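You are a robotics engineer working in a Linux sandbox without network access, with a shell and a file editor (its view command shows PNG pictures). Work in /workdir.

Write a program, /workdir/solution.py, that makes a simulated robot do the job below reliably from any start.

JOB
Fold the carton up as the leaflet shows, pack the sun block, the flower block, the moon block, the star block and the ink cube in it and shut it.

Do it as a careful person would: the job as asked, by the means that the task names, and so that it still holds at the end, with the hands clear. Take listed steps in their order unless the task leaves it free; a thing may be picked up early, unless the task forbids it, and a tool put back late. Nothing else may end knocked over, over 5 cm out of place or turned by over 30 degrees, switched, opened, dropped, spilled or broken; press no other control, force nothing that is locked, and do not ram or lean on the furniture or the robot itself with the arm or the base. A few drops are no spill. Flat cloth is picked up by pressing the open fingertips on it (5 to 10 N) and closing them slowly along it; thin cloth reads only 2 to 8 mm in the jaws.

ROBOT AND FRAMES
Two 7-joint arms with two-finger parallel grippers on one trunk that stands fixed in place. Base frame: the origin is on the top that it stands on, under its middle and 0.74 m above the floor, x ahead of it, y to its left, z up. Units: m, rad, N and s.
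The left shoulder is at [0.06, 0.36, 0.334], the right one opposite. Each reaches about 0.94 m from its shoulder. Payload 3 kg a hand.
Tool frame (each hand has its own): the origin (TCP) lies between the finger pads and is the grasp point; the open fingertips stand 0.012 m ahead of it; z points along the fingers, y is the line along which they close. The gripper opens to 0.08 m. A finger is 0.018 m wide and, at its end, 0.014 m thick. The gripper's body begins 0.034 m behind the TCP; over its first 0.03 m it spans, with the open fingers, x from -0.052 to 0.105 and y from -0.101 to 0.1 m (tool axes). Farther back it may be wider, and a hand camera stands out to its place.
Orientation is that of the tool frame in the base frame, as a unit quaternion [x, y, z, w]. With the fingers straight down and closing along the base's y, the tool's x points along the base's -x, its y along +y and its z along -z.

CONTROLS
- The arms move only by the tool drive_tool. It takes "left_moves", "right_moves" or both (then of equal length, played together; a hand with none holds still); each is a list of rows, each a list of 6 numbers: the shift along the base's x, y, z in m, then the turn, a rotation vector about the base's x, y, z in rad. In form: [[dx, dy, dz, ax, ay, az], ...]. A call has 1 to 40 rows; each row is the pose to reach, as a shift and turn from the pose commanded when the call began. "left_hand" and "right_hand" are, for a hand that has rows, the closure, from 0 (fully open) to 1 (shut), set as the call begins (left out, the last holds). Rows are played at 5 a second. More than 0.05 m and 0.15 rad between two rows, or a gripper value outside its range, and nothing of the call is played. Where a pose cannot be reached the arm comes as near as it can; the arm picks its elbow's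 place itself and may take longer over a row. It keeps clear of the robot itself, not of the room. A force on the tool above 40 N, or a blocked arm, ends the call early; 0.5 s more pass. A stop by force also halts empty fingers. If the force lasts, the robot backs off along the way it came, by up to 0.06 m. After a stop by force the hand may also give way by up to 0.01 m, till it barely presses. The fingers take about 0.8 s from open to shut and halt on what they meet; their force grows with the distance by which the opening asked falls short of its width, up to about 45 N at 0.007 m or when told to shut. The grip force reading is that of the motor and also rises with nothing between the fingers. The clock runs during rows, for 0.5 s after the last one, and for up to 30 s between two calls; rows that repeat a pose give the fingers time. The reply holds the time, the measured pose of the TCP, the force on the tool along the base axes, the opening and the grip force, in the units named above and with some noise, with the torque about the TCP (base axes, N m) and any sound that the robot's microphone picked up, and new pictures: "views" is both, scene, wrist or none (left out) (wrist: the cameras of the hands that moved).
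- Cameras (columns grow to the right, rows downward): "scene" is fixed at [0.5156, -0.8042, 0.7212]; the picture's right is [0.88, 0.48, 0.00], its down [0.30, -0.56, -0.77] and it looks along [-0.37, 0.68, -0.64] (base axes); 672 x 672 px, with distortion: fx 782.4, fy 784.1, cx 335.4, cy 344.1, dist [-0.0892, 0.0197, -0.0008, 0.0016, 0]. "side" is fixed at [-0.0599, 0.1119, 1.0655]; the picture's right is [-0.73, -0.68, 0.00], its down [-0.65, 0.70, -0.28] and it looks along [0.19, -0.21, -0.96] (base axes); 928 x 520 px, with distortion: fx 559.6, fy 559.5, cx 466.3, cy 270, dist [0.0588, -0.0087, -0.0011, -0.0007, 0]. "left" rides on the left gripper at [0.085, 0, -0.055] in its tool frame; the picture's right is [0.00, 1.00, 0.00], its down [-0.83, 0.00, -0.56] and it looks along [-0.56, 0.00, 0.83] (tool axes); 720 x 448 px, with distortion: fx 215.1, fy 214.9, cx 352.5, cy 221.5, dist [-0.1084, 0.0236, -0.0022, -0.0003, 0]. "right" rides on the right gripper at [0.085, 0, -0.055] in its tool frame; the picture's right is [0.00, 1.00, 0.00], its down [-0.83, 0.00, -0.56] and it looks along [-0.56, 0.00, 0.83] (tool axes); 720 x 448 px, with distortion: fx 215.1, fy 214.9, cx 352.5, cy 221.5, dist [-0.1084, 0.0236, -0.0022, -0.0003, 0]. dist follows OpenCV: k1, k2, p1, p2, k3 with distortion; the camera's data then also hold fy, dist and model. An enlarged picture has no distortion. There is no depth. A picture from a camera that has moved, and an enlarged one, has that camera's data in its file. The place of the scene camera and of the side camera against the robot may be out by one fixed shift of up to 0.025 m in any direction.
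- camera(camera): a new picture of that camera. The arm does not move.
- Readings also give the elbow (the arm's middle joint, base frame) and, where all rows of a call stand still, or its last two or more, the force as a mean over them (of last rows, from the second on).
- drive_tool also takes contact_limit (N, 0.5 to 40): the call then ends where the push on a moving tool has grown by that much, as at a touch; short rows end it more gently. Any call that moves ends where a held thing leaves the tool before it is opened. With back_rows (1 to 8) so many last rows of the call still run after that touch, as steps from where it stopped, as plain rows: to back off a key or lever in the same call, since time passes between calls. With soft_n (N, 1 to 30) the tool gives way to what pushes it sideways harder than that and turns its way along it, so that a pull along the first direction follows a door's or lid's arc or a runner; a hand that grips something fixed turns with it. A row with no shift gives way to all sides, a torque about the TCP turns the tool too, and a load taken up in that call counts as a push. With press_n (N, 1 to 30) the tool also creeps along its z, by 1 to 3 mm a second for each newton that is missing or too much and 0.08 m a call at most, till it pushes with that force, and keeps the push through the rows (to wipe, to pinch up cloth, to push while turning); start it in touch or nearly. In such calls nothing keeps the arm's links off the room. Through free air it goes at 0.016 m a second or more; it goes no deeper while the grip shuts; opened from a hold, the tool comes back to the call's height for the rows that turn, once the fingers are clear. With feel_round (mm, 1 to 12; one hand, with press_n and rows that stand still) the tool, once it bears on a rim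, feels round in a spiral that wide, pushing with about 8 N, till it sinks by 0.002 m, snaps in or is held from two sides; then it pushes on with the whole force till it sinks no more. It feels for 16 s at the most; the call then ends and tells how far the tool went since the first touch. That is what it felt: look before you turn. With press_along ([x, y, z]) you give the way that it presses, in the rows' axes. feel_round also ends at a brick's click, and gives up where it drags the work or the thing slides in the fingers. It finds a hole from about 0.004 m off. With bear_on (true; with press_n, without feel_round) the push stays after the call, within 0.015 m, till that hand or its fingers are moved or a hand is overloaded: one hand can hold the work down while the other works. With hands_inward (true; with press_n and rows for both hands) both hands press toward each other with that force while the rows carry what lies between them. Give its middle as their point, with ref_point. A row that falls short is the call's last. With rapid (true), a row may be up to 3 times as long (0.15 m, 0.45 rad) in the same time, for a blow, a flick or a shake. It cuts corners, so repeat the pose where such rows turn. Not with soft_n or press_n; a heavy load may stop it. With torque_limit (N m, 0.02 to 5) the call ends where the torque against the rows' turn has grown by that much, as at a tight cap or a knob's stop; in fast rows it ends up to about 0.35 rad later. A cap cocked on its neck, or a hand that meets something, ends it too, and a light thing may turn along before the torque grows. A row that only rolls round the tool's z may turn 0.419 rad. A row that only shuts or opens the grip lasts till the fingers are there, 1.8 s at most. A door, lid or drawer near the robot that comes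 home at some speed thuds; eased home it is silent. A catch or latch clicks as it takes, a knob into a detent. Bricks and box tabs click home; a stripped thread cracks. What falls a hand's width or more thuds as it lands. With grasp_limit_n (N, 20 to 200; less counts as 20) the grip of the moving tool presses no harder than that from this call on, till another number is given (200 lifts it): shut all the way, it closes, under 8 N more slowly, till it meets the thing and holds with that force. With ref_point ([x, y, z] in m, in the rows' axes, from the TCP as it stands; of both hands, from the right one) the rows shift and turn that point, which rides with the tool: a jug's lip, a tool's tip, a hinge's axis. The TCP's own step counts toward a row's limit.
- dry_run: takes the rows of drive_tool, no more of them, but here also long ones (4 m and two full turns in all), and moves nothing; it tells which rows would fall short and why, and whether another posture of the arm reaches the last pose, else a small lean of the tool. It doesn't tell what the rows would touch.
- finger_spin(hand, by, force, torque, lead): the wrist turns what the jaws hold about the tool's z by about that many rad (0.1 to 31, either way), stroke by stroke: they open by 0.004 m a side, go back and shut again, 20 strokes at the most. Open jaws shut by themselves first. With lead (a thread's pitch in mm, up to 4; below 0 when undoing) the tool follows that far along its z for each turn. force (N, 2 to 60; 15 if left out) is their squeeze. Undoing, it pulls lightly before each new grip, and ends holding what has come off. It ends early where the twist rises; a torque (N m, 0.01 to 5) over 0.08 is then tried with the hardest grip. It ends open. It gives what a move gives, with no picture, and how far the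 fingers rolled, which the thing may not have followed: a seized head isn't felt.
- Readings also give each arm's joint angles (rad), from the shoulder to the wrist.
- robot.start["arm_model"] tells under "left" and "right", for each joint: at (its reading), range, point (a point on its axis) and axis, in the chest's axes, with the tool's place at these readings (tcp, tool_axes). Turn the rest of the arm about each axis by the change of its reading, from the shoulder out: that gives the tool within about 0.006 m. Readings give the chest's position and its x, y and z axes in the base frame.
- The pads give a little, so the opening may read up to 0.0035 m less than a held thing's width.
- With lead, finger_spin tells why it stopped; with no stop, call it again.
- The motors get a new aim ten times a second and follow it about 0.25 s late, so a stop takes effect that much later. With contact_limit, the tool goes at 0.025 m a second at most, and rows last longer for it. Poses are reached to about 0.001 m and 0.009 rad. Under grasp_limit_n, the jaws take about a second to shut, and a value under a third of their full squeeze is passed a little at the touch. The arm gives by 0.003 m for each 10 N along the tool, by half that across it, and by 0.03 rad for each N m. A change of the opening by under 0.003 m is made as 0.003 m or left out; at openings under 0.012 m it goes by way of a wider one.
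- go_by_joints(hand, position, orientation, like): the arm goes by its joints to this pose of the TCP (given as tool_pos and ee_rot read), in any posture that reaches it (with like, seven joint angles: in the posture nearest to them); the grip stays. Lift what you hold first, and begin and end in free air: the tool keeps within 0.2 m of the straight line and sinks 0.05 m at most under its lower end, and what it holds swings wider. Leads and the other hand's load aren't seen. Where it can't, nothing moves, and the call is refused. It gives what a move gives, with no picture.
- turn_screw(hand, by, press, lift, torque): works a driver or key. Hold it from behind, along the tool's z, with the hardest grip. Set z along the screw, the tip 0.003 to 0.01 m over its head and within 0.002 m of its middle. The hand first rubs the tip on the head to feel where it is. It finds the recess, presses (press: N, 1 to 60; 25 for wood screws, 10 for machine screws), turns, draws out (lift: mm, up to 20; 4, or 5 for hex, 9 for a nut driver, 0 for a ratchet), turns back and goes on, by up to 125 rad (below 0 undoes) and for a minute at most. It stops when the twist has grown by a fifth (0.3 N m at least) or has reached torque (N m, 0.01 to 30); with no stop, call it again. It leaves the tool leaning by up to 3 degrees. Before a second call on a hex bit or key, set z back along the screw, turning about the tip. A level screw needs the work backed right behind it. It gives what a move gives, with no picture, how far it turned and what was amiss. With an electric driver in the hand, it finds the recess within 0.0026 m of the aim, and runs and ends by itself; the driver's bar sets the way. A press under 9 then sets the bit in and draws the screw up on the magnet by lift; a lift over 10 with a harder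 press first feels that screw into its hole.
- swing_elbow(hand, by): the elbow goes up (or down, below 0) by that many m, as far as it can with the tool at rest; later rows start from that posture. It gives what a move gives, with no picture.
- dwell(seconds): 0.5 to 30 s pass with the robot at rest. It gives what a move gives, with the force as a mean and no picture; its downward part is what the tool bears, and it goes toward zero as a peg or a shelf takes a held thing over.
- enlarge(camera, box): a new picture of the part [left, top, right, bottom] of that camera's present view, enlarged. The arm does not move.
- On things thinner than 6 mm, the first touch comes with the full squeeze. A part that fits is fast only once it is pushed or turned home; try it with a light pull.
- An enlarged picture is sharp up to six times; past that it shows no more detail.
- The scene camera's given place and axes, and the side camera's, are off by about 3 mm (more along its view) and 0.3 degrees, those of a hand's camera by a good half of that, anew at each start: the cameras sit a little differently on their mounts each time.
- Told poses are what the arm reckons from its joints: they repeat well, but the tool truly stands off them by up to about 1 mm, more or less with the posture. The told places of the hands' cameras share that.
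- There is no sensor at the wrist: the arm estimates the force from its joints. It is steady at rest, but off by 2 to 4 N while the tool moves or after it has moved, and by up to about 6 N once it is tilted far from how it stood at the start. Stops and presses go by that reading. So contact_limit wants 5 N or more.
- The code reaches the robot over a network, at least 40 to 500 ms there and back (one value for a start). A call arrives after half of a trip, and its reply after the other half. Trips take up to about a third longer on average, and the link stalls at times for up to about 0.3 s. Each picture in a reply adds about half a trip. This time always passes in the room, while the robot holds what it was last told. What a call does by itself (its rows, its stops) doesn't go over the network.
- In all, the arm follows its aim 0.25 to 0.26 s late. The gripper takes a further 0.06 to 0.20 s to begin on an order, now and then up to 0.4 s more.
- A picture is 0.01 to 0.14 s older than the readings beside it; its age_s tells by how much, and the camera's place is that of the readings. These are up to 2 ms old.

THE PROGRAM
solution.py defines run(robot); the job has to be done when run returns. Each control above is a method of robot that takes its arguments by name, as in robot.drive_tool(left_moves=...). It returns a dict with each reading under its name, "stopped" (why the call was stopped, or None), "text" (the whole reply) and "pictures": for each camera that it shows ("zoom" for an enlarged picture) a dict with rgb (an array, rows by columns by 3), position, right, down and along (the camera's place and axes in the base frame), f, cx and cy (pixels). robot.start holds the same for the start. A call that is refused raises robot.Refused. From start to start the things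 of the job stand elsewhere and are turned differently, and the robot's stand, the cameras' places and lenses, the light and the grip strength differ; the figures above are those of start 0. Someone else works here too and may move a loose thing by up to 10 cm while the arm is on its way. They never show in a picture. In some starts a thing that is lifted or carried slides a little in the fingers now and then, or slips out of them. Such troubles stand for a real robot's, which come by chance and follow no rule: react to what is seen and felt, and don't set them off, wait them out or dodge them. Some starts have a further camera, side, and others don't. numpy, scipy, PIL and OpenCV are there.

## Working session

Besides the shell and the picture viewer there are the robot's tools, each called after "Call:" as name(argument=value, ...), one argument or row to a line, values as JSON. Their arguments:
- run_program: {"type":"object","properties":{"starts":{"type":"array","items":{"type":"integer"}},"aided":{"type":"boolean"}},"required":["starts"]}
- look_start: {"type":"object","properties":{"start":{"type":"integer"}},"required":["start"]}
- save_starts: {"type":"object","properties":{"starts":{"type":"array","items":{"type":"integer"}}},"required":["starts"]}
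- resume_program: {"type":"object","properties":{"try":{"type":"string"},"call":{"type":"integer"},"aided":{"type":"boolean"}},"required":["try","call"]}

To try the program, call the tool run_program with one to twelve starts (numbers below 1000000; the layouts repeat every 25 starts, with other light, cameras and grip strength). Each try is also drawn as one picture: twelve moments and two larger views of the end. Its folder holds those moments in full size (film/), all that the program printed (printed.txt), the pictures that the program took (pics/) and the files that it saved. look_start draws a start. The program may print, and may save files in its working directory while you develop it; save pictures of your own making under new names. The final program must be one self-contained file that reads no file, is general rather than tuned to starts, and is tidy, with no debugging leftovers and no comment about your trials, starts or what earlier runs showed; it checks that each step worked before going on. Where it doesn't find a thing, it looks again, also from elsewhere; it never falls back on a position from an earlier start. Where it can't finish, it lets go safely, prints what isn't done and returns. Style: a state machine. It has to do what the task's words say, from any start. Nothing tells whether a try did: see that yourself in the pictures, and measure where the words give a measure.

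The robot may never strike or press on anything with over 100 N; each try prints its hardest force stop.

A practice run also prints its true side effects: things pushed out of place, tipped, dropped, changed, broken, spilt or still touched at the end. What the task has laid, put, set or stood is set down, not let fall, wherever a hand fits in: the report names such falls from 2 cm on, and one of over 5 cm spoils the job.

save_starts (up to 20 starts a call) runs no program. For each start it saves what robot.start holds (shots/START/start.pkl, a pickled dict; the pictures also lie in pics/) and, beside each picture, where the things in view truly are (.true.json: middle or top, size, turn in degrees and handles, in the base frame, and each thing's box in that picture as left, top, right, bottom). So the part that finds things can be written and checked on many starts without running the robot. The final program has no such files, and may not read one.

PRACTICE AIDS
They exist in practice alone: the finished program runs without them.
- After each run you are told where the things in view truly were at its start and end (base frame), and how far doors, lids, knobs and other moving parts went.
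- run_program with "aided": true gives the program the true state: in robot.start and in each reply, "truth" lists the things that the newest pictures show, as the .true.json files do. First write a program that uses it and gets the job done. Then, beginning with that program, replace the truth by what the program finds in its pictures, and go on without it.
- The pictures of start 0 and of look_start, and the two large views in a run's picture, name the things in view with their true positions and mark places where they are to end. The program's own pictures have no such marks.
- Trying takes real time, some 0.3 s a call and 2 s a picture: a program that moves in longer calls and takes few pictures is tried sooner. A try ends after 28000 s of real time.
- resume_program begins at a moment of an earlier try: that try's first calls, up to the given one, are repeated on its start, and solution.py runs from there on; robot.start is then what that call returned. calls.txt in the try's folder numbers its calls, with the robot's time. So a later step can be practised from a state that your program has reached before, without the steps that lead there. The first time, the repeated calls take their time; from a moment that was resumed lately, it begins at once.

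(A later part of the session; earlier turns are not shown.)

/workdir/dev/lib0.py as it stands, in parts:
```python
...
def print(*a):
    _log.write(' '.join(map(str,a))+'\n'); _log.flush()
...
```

View /workdir/v/m.png

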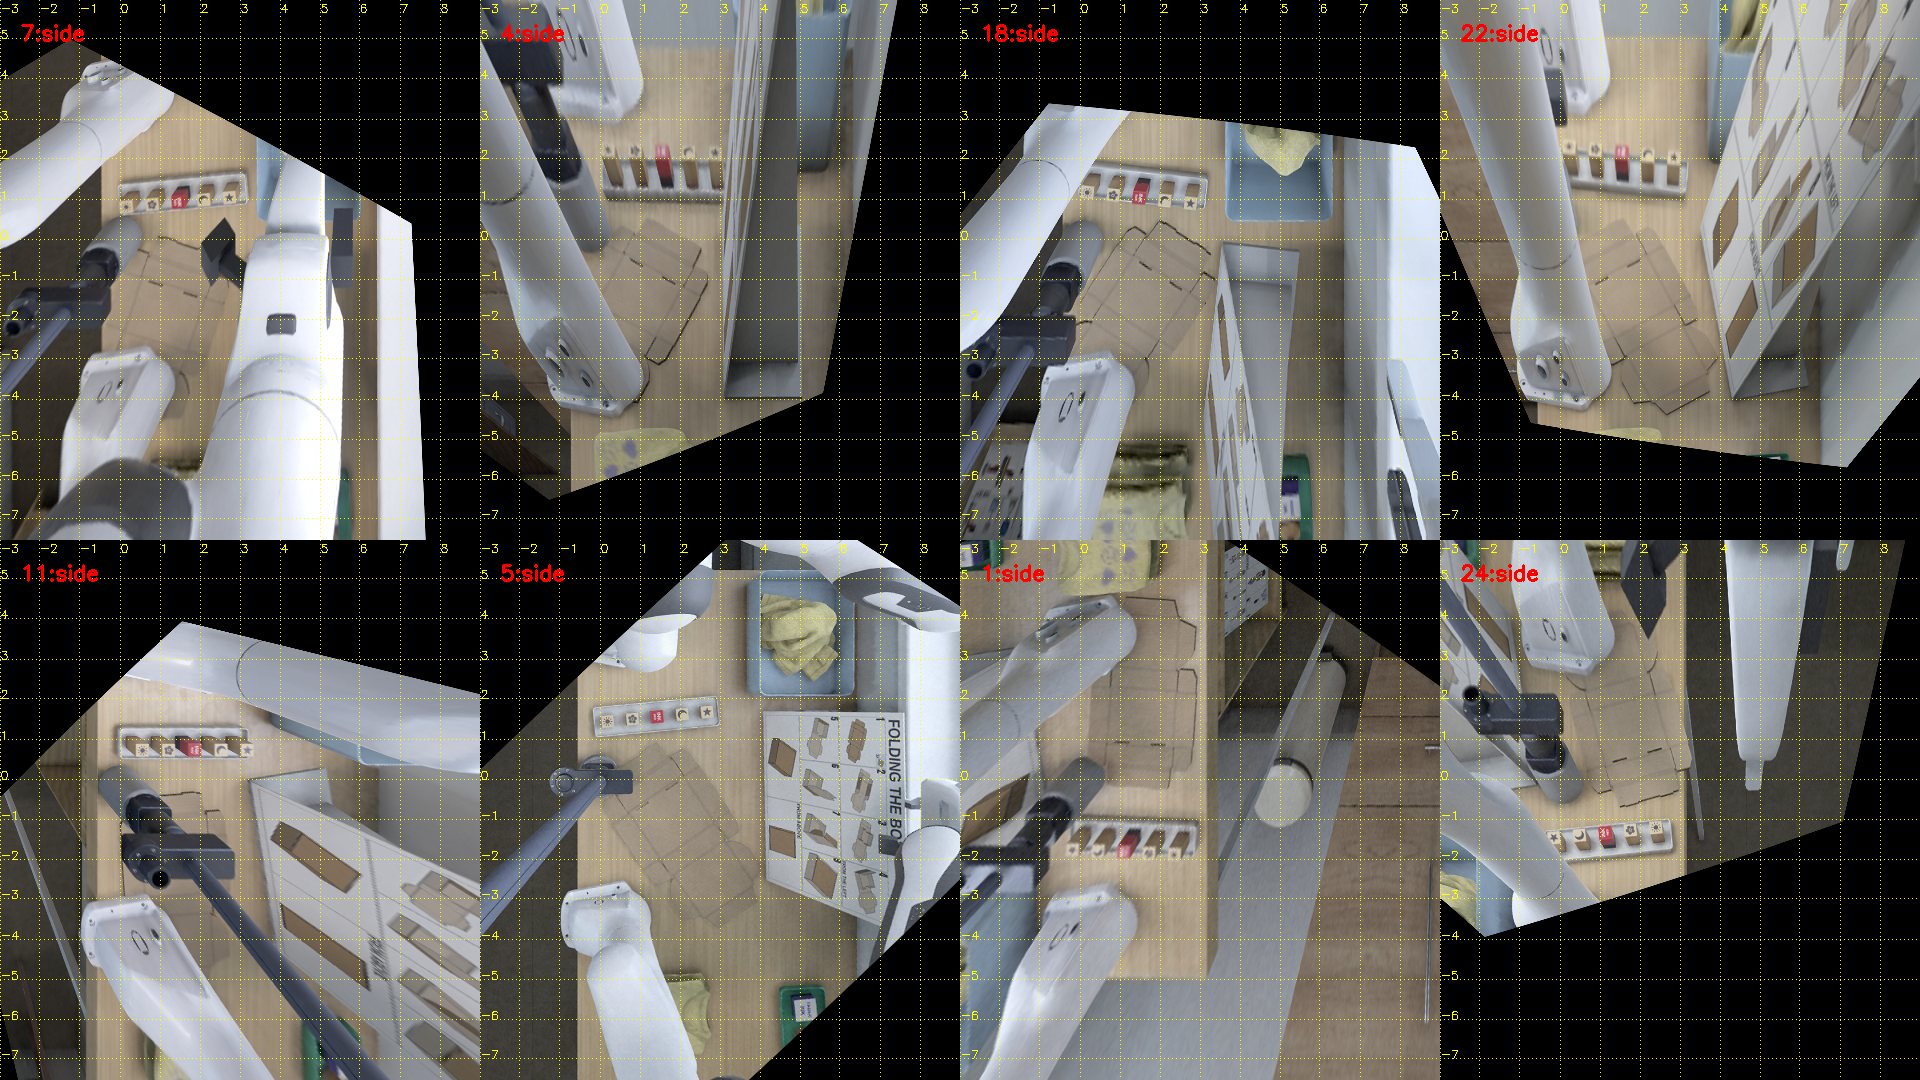

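```bash
cd /workdir; cat rect.py tape.py mz.py; python3 -c "
import cv2; print(cv2.imread('v/rect.png').shape)"
```

```text
import json,glob,pickle,sys,numpy as np,cv2
def project(c,P):
    d=P-np.array(c['position']); z=d@np.array(c['along']); x=d@np.array(c['right'])/z; y=d@np.array(c['down'])/z
    if 'dist' in c:
        k1,k2,p1,p2,k3=c['dist']; r2=x*x+y*y; g=1+k1*r2+k2*r2**2+k3*r2**3
        x,y=x*g+2*p1*x*y+p2*(r2+2*x*x), y*g+p1*(r2+2*y*y)+2*p2*x*y
    return c['cx']+c['f']*x, c['cy']+c.get('fy',c['f'])*y
import pickle,sys,glob,os
def load(run):
    d=sorted(glob.glob('/workdir//workdir/runs/*'),key=os.path.getmtime)[-1] if run=='last' else glob.glob(f'/workdir/runs/{run}*')[0]
    out=[]
    with open(d+'/tape.pkl','rb') as f:
        while True:
            try: out.append(pickle.load(f))
            except EOFError: return out
if __name__=='__main__':
    T=load(sys.argv[1])
    for n in sys.argv[2:]: print(n,T[int(n)][0]); print(T[int(n)][2].get('text',T[int(n)][2])[:1500])
import cv2,glob,numpy as np,sys,os
d=max(glob.glob('/workdir/runs/*'),key=os.path.getmtime); n=int(sys.argv[1]); cols=int(sys.argv[2]); W=int(sys.argv[3]); kinds=sys.argv[4:] or ['zoom']
f=sorted([x for x in glob.glob(d+'/pics/*.png') if any(x.endswith(k+'.png') for k in kinds)],key=lambda x:int(os.path.basename(x).split('_')[0]))[-n:]
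H=max(int(W*cv2.imread(x).shape[0]/cv2.imread(x).shape[1]) for x in f); out=np.zeros((H*((len(f)+cols-1)//cols),W*cols,3),'u1')
for i,x in enumerate(f):
    im=cv2.imread(x); im=cv2.resize(im,(W,int(W*im.shape[0]/im.shape[1])),interpolation=cv2.INTER_AREA); cv2.putText(im,os.path.basename(x)[:-4],(4,16),0,0.5,(0,255,255),1)
    out[i//cols*H:i//cols*H+im.shape[0],i%cols*W:i%cols*W+W]=im
cv2.imwrite('/workdir/v/m.png',out)
(1050, 1715, 3)
```

View /workdir/v/rect.png

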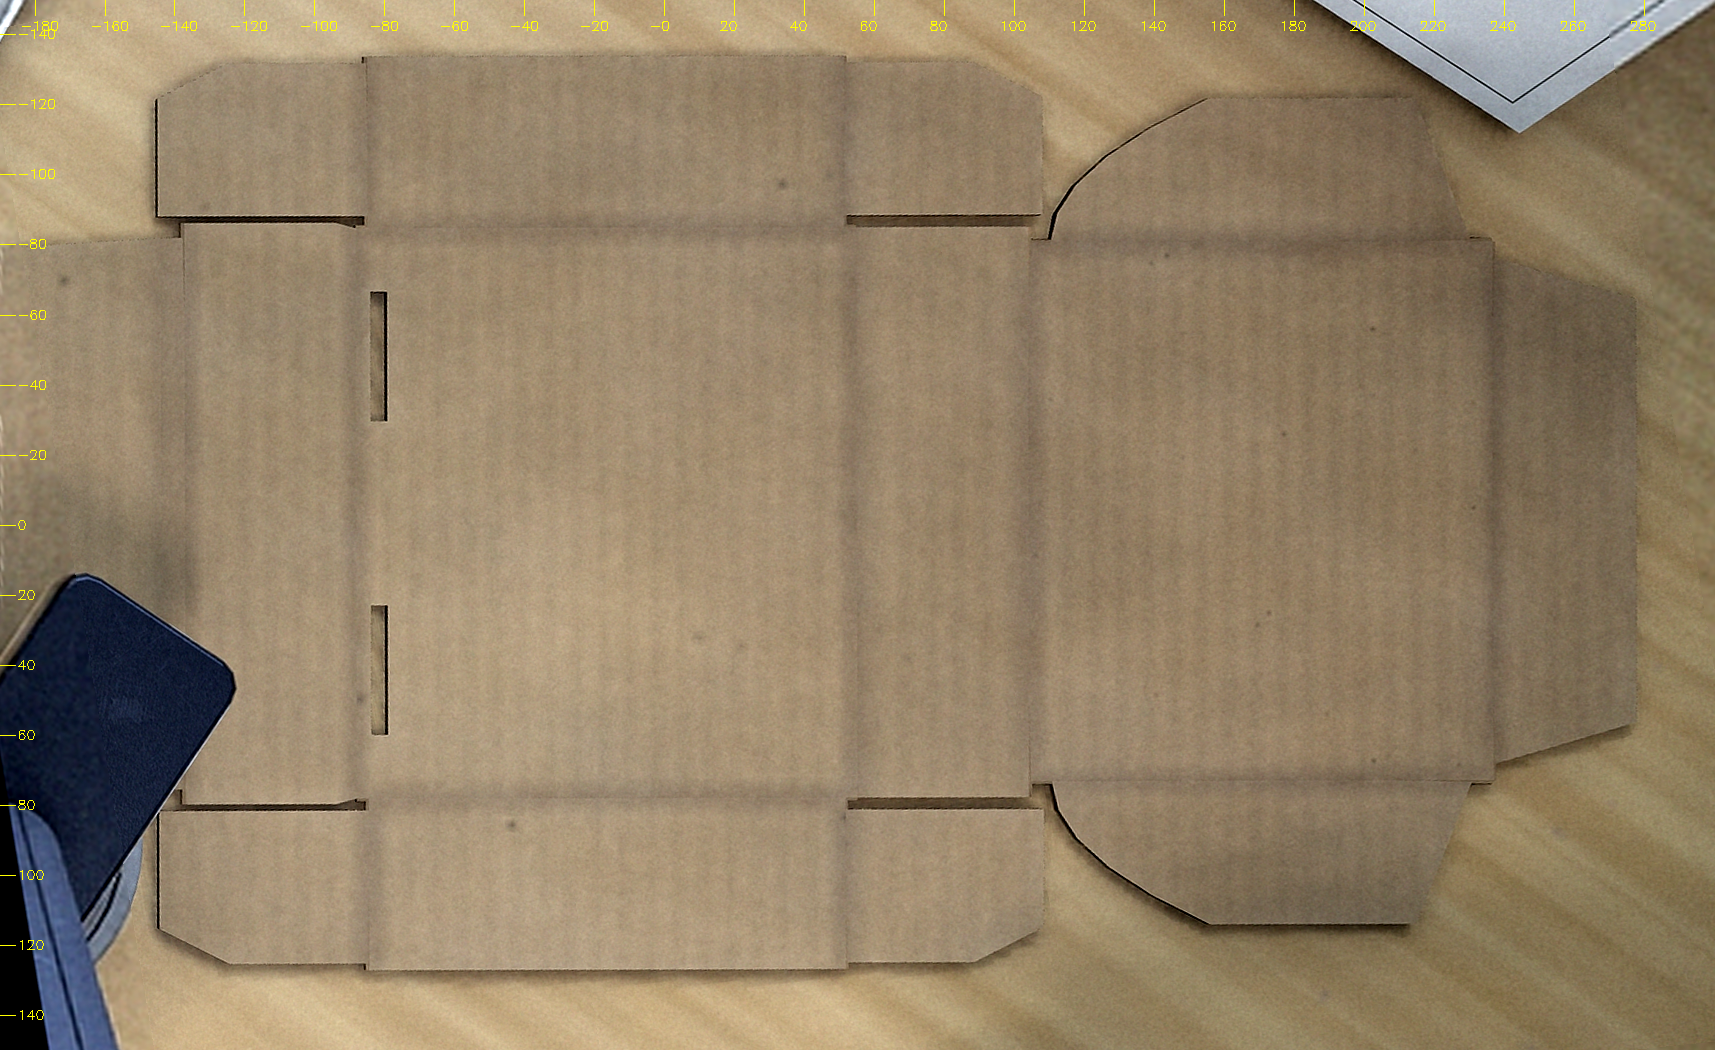

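```bash
cd /workdir; ls; ls dev; cat mk; cat fk; cat lg; cat dev/lib0.py
```

```text
__pycache__
chk.py
dev
fk
lg
lw
mk
mont.py
mz.py
parts.py
pics
r1.py
rect.py
runs
shots
solution.py
start0
tape.py
top.py
truths.py
v
aik.py
box.py
e1.py
e10.py
e11.py
e12.py
e13.py
e14.py
e15.py
e16.py
e17.py
e18.py
e19.py
e2.py
e20.py
e21.py
e22.py
e3.py
e4.py
e5.py
e6.py
e7.py
e8.py
e9.py
fake.py
kin.py
lib0.py
plan.py
replay.py
rob.py
s1.py
s2.py
s3.py
s4.py
s5.py
s6.py
sim.py
st.py
t.py
t1.py
t10.py
t11.py
t12.py
t13.py
t2.py
t3.py
t4.py
t5.py
t6.py
t7.py
t8.py
t9.py
#!/bin/bash
# mk exp [run call]
cd /workdir
if [ -n "$2" ]; then R="('$(ls -d /workdir/runs/$2*)/tape.pkl',$3)"; else R=None; fi
(cat dev/lib0.py dev/s[0-9].py dev/$1.py; echo "_RESUME=$R"; cat dev/replay.py) > solution.py
python3 -m py_compile solution.py && echo ok $R
#!/bin/bash
cd /workdir; ./mk $1 $2 $3 >/dev/null && python3 dev/fake.py 034 $4
#!/bin/bash
date; f=$(ls -td /workdir/runs/*|head -1); echo $f
if grep -q '=== live' $f/log.txt; then sed -n '/=== live/,$p' $f/log.txt; else cat $f/log.txt; fi | awk '/^\[\] #[0-9]+ t=[0-9.]+ $/{skip=1;next} /^   [lr] p=/{if(skip&&$0!~/q=/)next; printf " %s",$0;next} {skip=0; printf "\n%s",$0}' | sed 's/   */ /g' | cut -c1-260 | tail -${1:-200}
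import numpy as np, cv2, pickle, time
from scipy.spatial.transform import Rotation as Rot
np.set_printoptions(precision=4,suppress=True,linewidth=200)
_log=open('log.txt','w')
def print(*a):
    _log.write(' '.join(map(str,a))+'\n'); _log.flush()
def unit(v):
    v=np.asarray(v,float); return v/np.linalg.norm(v)
def rot(axis,deg): return Rot.from_rotvec(unit(axis)*np.radians(deg)).as_matrix()
def frame(z,x):
    z=unit(z); x=unit(np.asarray(x,float)-z*(z@x)); return np.c_[x,np.cross(z,x),z]
UP=np.array([0,0,1.])
def down(az,lean=0,lean_az=None):
    "fingers down, camera toward azimuth az; the body leans by lean deg toward azimuth lean_az"
    a=np.radians(az); R=frame([0,0,-1],[np.cos(a),np.sin(a),0])
    if lean:
        b=np.radians(az if lean_az is None else lean_az)
        R=rot([-np.sin(b),np.cos(b),0],lean)@R
    return R
def project(c,P):
    d=np.asarray(P)-np.array(c['position']); z=d@np.array(c['along']); x=d@np.array(c['right'])/z; y=d@np.array(c['down'])/z
    if 'dist' in c:
        k1,k2,p1,p2,k3=c['dist']; r2=x*x+y*y; g=1+k1*r2+k2*r2**2+k3*r2**3
        x,y=x*g+2*p1*x*y+p2*(r2+2*x*x), y*g+p1*(r2+2*y*y)+2*p2*x*y
    return c['cx']+c['f']*x, c['cy']+c.get('fy',c['f'])*y
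def _grid(x,y,z,r):
    g=[np.linspace(a+r,b-r,max(1,int(np.ceil((b-a-2*r)/r))+1)) if b-a>2*r else [(a+b)/2] for a,b in (x,y,z)]
    return [[i,j,k,r*1.1] for i in g[0] for j in g[1] for k in g[2]]
HS=np.array(_grid((-.024,.024),(-.102,.102),(-.1,-.034),.016)+_grid((-.054,-.022),(-.02,.02),(-.09,-.04),.015)+[[.085,0,-.055,.022],[.055,0,-.085,.012]]+[[0,0,z,.046] for z in (-.13,-.16,-.19,-.22,-.25)])
def hand_gap(a,b):
    A=a[0]+HS[:,:3]@a[1].T; B=b[0]+HS[:,:3]@b[1].T
    return (np.linalg.norm(A[:,None]-B[None],axis=2)-HS[:,3,None]-HS[None,:,3]).min()
class Bot:
    def __init__(s,robot):
        s.r=robot; s.last=robot.start; s.cmd={}; s.T={}; s.pics=dict(robot.start.get('pictures',{})); s.note(robot.start); s.n=0
        for h in ('left','right'): s.sync(h)
    def note(s,o):
        if 'left_tool_pos' in o: s.last=o
        for t in o.get('truth',[]) or []: s.T[t['name']]=t
        if o.get('pictures'): s.fresh=[t['name'] for t in o.get('truth',[])]
        s.pics.update(o.get('pictures',{}) or {})
    def pose(s,h): return np.array(s.last[h+'_tool_pos']),Rot.from_quat(s.last[h+'_ee_rot']).as_matrix()
    def force(s,h): return np.array(s.last[h+'_wrist_force'])
    def sync(s,h): s.cmd[h]=s.pose(h)
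    def show(s,tag='',hs=('left','right')):
        o=s.last
        print(f"[{tag}] #{getattr(s.r,'_n',0)} t={o['t']}", 'STOP '+str(o['stopped'])[:110] if o['stopped'] else '')
        for h in hs:
            p,R=s.pose(h); cp,cR=s.cmd[h]
            f=lambda a,n=1:' '.join(f'{x:.{n}f}' for x in a)
            print(f"   {h[0]} p={f(p*1000,0)} e={f((p-cp)*1000)} F={f(o[h+'_wrist_force'],0)} op={o[h+'_opening']*1000:.0f}"+(f" q={f(o[h+'_joint angles'])}" if "out of" in o["text"] else ''))
        ex=[l for l in o['text'].split('\n') if not l.startswith(('t:','left_','right_','chest','pictures','stopped','left joints allow','stops so far','right joints allow'))]
        if ex: print('   ',ex)
    def go(s,left=None,right=None,step=0.03,turn=0.13,hold=0,grip=None,tag='',**kw):
        ways={h:(w if isinstance(w,list) else [w]) for h,w in (('left',left),('right',right)) if w is not None}
        m=max(len(w) for w in ways.values())
        for h in ways: ways[h]=[s.cmd[h]]+ways[h]+[ways[h][-1]]*(m-len(ways[h]))
        path={h:[] for h in ways}
        for i in range(m):
            n=1
            for h,w in ways.items():
                n=max(n,np.linalg.norm(w[i+1][0]-w[i][0])/step,Rot.from_matrix(w[i+1][1]@w[i][1].T).magnitude()/turn)
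            n=int(np.ceil(n-1e-6))
            for h,w in ways.items():
                rv=Rot.from_matrix(w[i+1][1]@w[i][1].T).as_rotvec()
                for k in range(1,n+1):
                    path[h].append((w[i][0]+(w[i+1][0]-w[i][0])*k/n,Rot.from_rotvec(rv*k/n).as_matrix()@w[i][1]))
        for h in path: path[h]+=[path[h][-1]]*hold
        N=len(next(iter(path.values())))
        gaps=[hand_gap(*[path[h][i] if h in path else s.cmd[h] for h in ('left','right')]) for i in range(N)]
        if min(gaps)<0.015: print('   hand gap',round(min(gaps)*1000),'at row',int(np.argmin(gaps)),'of',N)
        if min(gaps)<0.001 and not getattr(s,'daring',0): s.cam('scene'); raise SystemExit
        for a in range(0,N,40):
            args=dict(kw)
            if a+40<N: args.pop('views',None)
            for h in path:
                p0,R0=s.cmd[h]
                args[h+'_moves']=[[*map(float,p-p0),*map(float,Rot.from_matrix(R@R0.T).as_rotvec())] for p,R in path[h][a:a+40]]
                if grip and h in grip: args[h+'_hand']=float(grip[h])
            o=s.r.drive_tool(**args); s.note(o); s.n+=1
            for h in path: s.cmd[h]=path[h][a:a+40][-1]
            if 'out of reach' in o['text']:
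                s.show(tag,list(path)); s.cam('scene'); raise SystemExit
            if o['stopped'] or 'press_n' in kw or 'soft_n' in kw:
                if o['stopped']: s.show(tag,list(path))
                for h in path: s.sync(h)
                if o['stopped']:
                    if 'passed its limit at' in o['stopped'] and 'contact_limit' not in kw: s.cam('scene'); raise SystemExit
                    return o
        s.show(tag,('left','right') if getattr(s,'both',0) else list(path))
        return o
    def by(s,h,d,**kw):
        p,R=s.cmd[h]; return s.go(**{h:(p+np.array(d,float),R)},**kw)
    def joints(s,h,p,R,like=None):
        kw={} if like is None else {'like':[float(x) for x in like]}
        o=s.r.go_by_joints(hand=h,position=[float(x) for x in p],orientation=[float(x) for x in Rot.from_matrix(R).as_quat()],**kw); s.note(o); s.cmd[h]=(np.array(p,float),R); s.show('joints')
    def cam(s,c):
        o=s.r.camera(camera=c); s.note(o); return o['pictures'][c]
    def zoom(s,cam,p,w):
        c=s.pics[cam]; u,v=project(c,p); r=w*c['f']/((np.array(p)-c['position'])@c['along'])
        H,W=c['rgb'].shape[:2]
        box=[int(max(0,u-r*W/H)),int(max(0,v-r)),int(min(W,u+r*W/H)),int(min(H,v+r))]
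        o=s.r.enlarge(camera=cam,box=box); s.note(o); s.fresh=[t['name'] for t in o.get('truth',[])]; return o['pictures']['zoom']
    def carton(s):
        c=s.T['carton']; print('   carton',c['centre'],c['yaw'],c['tilt'],{''.join(w[0] for w in n[7:].split()):t['now'] for n,t in s.T.items() if n.startswith('carton ') and abs(t.get('now',0))>0.5 and n in s.fresh})
        o=np.array(c['centre']); o[2]=0; return o,rot(UP,c['yaw'])
TIP=0.0131
class Box:
    def __init__(s,x,y,yaw): s.o=np.array([x,y,0.]); s.yaw=yaw; s.C=rot(UP,yaw)
    def W(s,u,v,z): return s.o+s.C@np.array([u,v,z])*0.001
    def pose(s,uvz,az,pt=(0,0),lean=0,lean_az=None):
        "tool point pt (x,y in mm at the fingertips) at uvz; azimuths in the carton frame"
        R=down(s.yaw+az,lean,None if lean_az is None else s.yaw+lean_az)
        return (s.W(*uvz)-R@np.array([pt[0]*0.001,pt[1]*0.001,TIP]),R)
```

```bash
cd /workdir; for f in dev/s1.py dev/s2.py dev/s3.py; do echo "#### $f"; cat $f; done
```

```text
#### dev/s1.py
HAND={1:'left',-1:'right'}
class X: pass
def rep(x,cam='right'): x.b.note(x.r.enlarge(camera=cam,box=[60,40,660,413])); x.b.carton()
def sides(x):
    b=x.b; robot=x.r; dz=x.dz={1:0,-1:0}
    x.B=Box(0.2443,-0.093,-165)
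    def P(s,u,z,lean=0,v=20): return x.B.pose((s*u,v,z+dz[s]),0,(-s*9.5,0),lean,0 if s>0 else 180)
    b.go(left=[P(1,136,100)],right=[(np.array([0.5,-0.05,0.38]),down(200)),P(-1,136,300)],grip={'left':0.4,'right':0.4})
    def both(seq,**kw): return b.go(left=[P(1,*a) for a in seq],right=[P(-1,*a) for a in seq],hold=1,**kw)
    both([(136,6)])
    both([(136,-2)],step=0.002,tag='touch')
    for s,h in HAND.items(): dz[s]=(b.pose(h)[0][2]-TIP)*1000
    both([(136,0.3,-3),(132,0.3,-3),(130,0,-3),(128,-0.3,-3),(128,6,-3)],step=0.003,tag='edge')
    x.B=Box(0.24,-0.135,180)
    both([(128,6,-3)],step=0.01,turn=0.05,tag='carried')
    def gap(): return (b.pose('right')[0][0]-b.pose('left')[0][0])*1000
    both([(128,13,-3)],step=0.003); g0=gap()
    for u in (124,122,120,118,116.5):
        both([(u,13,-3)],step=0.002,tag=f'sq {u}'); print('shrunk',g0-gap())
        if g0-gap()>2.5: break
    def dig(t,pre,lean=-3):
        t=np.radians(t); r=48.5-pre; return (81.8+r*np.cos(t)+0.7*np.sin(t),1.5+r*np.sin(t)-0.7*np.cos(t),lean)
    both([dig(20,7),dig(25,6.5),dig(30,6),dig(35,6),dig(42,6)],step=0.003,tag='42')
    both([dig(35,5),dig(28,3),dig(22,0),dig(20,-5),(134,4,0),(127.5,6,0)],step=0.005,tag='seat')
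    def arc(t,pre,lean=0):
        t=np.radians(t); return (81.8+48.5*np.cos(t)+1.5*np.sin(t)-pre, min(39,48.5*np.sin(t)-10),lean)
    def over(t,r=38):
        a=np.radians(t); k=(t-90)/60
        return (81.8+r*np.cos(a)+1.5*np.sin(a),1.5+r*np.sin(a)-1.5*np.cos(a),15*min(1,k*1.2))
    def one(s,seq,**kw): return b.go(**{HAND[s]:[P(s,*a) for a in seq]},hold=1,**kw)
    for s in (-1,1):
        one(s,[arc(25,3),arc(30,4),arc(38,4),arc(45,3)]+[arc(t,2) for t in (55,65,75,90)],step=0.005,tag='90')
        one(s,[over(t) for t in (105,115,125,133,141)],step=0.007,tag='over'); rep(x)
        robot.dwell(seconds=10)
        one(s,[over(t) for t in (125,115,105,95)]+[(96,39,0)],step=0.01,tag='off')
        if s<0: one(s,[(96,20,10),(96,9,18),(84.8,9,18)],step=0.007,tag='low stop')
        rep(x)
    b.go(left=P(1,100,80),right=P(-1,100,80,10),tag='up'); rep(x)
FING=np.array([[sx*w,sy*t,TIP-h] for sx in (1,-1) for sy in (1,-1) for h,w,t in ((0.0005,0.0093,0.013),(0.016,0.0095,0.014),(0.021,0.01,0.018),(0.026,0.0103,0.022),(0.031,0.0107,0.0255))])
def ear_pose(x,s,e,phi,r=40,z=20,off=0,up=0):
    B=x.B; a=np.radians(phi); d=np.array([-s*np.sin(a),e*np.cos(a),0]); n=np.array([s*np.cos(a),e*np.sin(a),0])
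    az=e*s*(phi if s>0 else min(phi,70 if e<0 else 50))
    along=np.interp(phi,[0,45,90],[(12,6,0),(23,17,10)][e>0]) if s>0 else 0
    L=4*n-along*d
    R=down(B.yaw+az,np.linalg.norm(L),B.yaw+np.degrees(np.arctan2(L[1],L[0])))
    Q=FING@R.T@B.C*1000; zt=z-Q[:,2].min(); Q[:,2]+=zt
    k=Q[Q[:,2]<50]; w=np.exp(-(k@n)/1.5); c=(k*w[:,None]).sum(0)/w.sum()
    p=np.array([s*82,e*68,0])+(r-c@d)*d+(1.5+off-(k@n).min())*n
    return B.W(p[0],p[1],zt+up),R
def hold_wall(x,s,v,az,z=32):
    b=x.b; h=HAND[s]
    b.go(**{h:[x.B.pose((s*84,v,80),az)]},grip={h:0.55})
    b.go(**{h:[x.B.pose((s*84,v,z),az)]},step=0.015)
    b.go(**{h:[x.B.pose((s*82,v,z),az)]},grip={h:1},hold=4)
    b.go(**{h:[x.B.pose((s*82,v,z-2),az)]},hold=1,tag='held')
def free_wall(x,s):
    b=x.b; h=HAND[s]
    b.by(h,[0,0,0.002],grip={h:0.6},hold=3); b.by(h,[0,0,0.05])
def ear(x,s,e,top=156,log=False,off=14):
    b=x.b; h=HAND[-e]
    def E(phi,**k): return ear_pose(x,s,e,phi,**k)
    b.go(**{h:[E(0,off=off,up=42)]},grip={h:1})
    b.go(**{h:[E(0,off=off)]},step=0.015)
    for a,c in ((0,45),(45,90),(90,125),(125,top)) if log else ((0,top),):
        b.go(**{h:[E(p) for p in np.linspace(a,c,2+int(c-a)//12)]},step=0.01,hold=1,tag=f'ear {c}'); rep(x,h)
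    x.r.dwell(seconds=10)
    if log: b.go(**{h:[E(p) for p in np.linspace(top-10,120,3)]},step=0.012,hold=1,tag='ear 120'); rep(x,h)
    b.go(**{h:[E(p) for p in np.linspace(120 if log else top-10,80,6)]+[E(75,off=4),E(75,off=4,up=42)]},step=0.012,hold=1,tag='ear off'); rep(x,h)
#### dev/s2.py
def press(x,h,uv,az,n=6):
    b=x.b
    b.go(**{h:[x.B.pose((*uv,62),az)]},grip={h:0})
    b.go(**{h:[x.B.pose((*uv,8),az)]},step=0.02)
    b.go(**{h:[x.B.pose((*uv,3-n),az)]},step=0.002,hold=1,tag='press')
def shift(x):
    b=x.b; B=x.B
    W=lambda p,az:(np.array(p),down(az))
    b.go(right=[W((0.42,-0.16,0.12),200)])
    b.go(left=[W((0.2,-0.08,0.1),170),W((0.28,0.04,0.12),140),W((0.42,0.27,0.2),120)],grip={'left':0})
    b.go(right=[W((0.3,0,0.1),240),W((0.18,0.085,0.08),270)],grip={'right':0})
    b.go(right=[W((0.18,0.085,0.016),270)],step=0.02)
    b.go(right=[W((0.18,0.165,0.016),270)],step=0.008,tag='tray'); b.go(right=[W((0.18,0.155,0.016),270),W((0.19,0.13,0.1),270)],views='wrist')
    hold_wall(x,-1,20,90)
    x.B=Box(0.275,-0.02,180)
    b.go(right=x.B.pose((-82,20,33),90),step=0.01,hold=1,tag='shifted'); rep(x)
    free_wall(x,-1)
def ears(x):
    b=x.b; B=x.B
    press(x,'right',(-35,155),90)
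    ear(x,-1,-1,log=True)
    ear(x,1,-1,log=True)
    b.go(right=B.pose((-35,155,62),90))
    press(x,'left',(-28,-155),-90)
    ear(x,-1,1)
    ear(x,1,1,off=26)
    b.go(right=[*[B.pose((u,50,z),170,(0,0),15,270) for u,z in ((116,64),(116,38),(91,38),(104,38),(104,64))]],step=0.012,tag='near wall'); rep(x)
    b.go(left=B.pose((-40,-170,62),-90))
#### dev/s3.py
def front1(x):
    b=x.b; B=x.B
    def G(z,u=-82): return B.pose((u,42,z),90,(0,0),20,90)
    b.go(right=[B.pose((0,42,70),120,(0,0),10,270),G(66,-86)],grip={'right':0.55})
    b.go(right=[G(32,-86)],step=0.015); b.go(right=[G(32)],grip={'right':1},hold=4)
    L=103.6; B=x.B=Box(0.262,-0.03,180)
    def F(th,pre,lam,h=12):
        t=np.radians(th); l=np.radians(lam)
        return B.pose((-55,-72.4-L*np.cos(t)-1.5*np.sin(t)+h*np.sin(l)+pre,1.5+L*np.sin(t)-h*np.cos(l)),-90,(-9.5,0),lam,-90)
    b.go(left=F(9,-14,15),right=G(46),grip={'left':1},step=0.01,hold=1,tag='lifted'); rep(x,'left')
    b.go(left=F(9,3.5,15),step=0.003,hold=1,tag='seat'); rep(x,'left')
    b.go(left=[F(13,4,15),F(18,4,15)],right=[G(38),G(29.5)],step=0.003,hold=1,tag='18'); rep(x,'left')
    b.go(left=[F(t,3,15) for t in (25,32,40)],step=0.006,hold=1,tag='40'); rep(x,'left')
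    b.both=1
    for a in ((50,2,12),(60,2,8),(70,1,5),(75,1,4),(80,1,3),(85,1,3),(90,0,3)):
        b.go(left=F(*a),step=0.006,hold=1,tag=str(a[0])); print(b.last['right_ft_torque'])
        if a[0] in (70,80,90): rep(x,'left')
    def T(ps,r=42):
        a=np.radians(ps); return B.pose((-45,-72.4+r*np.sin(a)-1.5*np.cos(a),50+r*np.cos(a)+1.5*np.sin(a)),-90,(-9.5,0),3+ps/6,-90)
    for ps in (15,30,60,90):
        b.go(left=[T(ps-10),T(ps)],step=0.006,hold=1,tag=f'top {ps}'); rep(x,'left')
    x.r.dwell(seconds=5)
    b.go(left=[T(p) for p in (70,50,30,10)]+[F(t,-3,10) for t in (80,65,50)],step=0.012,hold=1,tag='off'); rep(x,'left')
def front2(x):
    b=x.b; B=x.B=Box(0.265,-0.07,180); b.both=0
    def Q(v,z,y,lam,u=10): return B.pose((u,v,z),0,(0,y),lam,-90)
    sg=np.sign((down(B.yaw)@[0,1,0])@(B.C@[0,1,0]))
    w=46
    b.go(left=[Q(-125,85,sg*(w/2+14),6)],right=B.pose((-82,44,31.5),90,(0,0),26,90),grip={'left':1-w/80}); rep(x,'left')
    def T(ps,r=42):
        a=np.radians(ps); return Q(-72.4+r*np.sin(a)-1.5*np.cos(a),50+r*np.cos(a)+1.5*np.sin(a),sg*(w/2+14),12)
    b.go(left=[Q(-108,78,sg*(w/2+14),12),Q(-85,87,sg*(w/2+14),12)]+[T(p) for p in (15,30,45,60,75)],step=0.008,hold=1,tag='75'); rep(x,'left')
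    b.go(left=[Q(-31,54,sg*w/2,12),Q(-30,44,sg*w/2,12)],step=0.005,hold=1,tag='in'); rep(x,'left')
    b.go(left=[Q(-29.5,30,sg*w/2,12)],step=0.005,hold=1,tag='down'); rep(x,'left')
    b.go(right=B.pose((-82,44,33),90,(0,0),26,90),grip={'right':0.6},hold=3)
    b.go(right=[B.pose((-82,60,66),90,(0,0),26,90),B.pose((-82,130,80),90,(0,0),10,90)])
    for w,z in ((36,25),(28,21),(20,18),(13,16)):
        b.go(left=Q(-74.4,z,-sg*w/2,0),grip={'left':1-w/80},step=0.005,hold=2,tag=f'w {w}'); rep(x,'left')
    b.go(left=Q(-74.4,16,-sg*4.5,0),grip={'left':1},hold=4,tag='shut'); rep(x,'left')
    b.go(left=Q(-69,16,0,0),grip={'left':0.6},hold=3); b.go(left=Q(-69,80,0,0),tag='free'); rep(x,'left')
def front3(x):
    b=x.b; B=x.B
    for z in (56,51,49,47,45):
        b.go(left=B.pose((0,-68,z),0),grip={'left':1},step=0.01 if z>55 else 0.002,hold=3,tag=f'top {z}')
        if z<50: rep(x,'left')
    b.go(left=B.pose((0,-68,70),0)); rep(x,'left')
```

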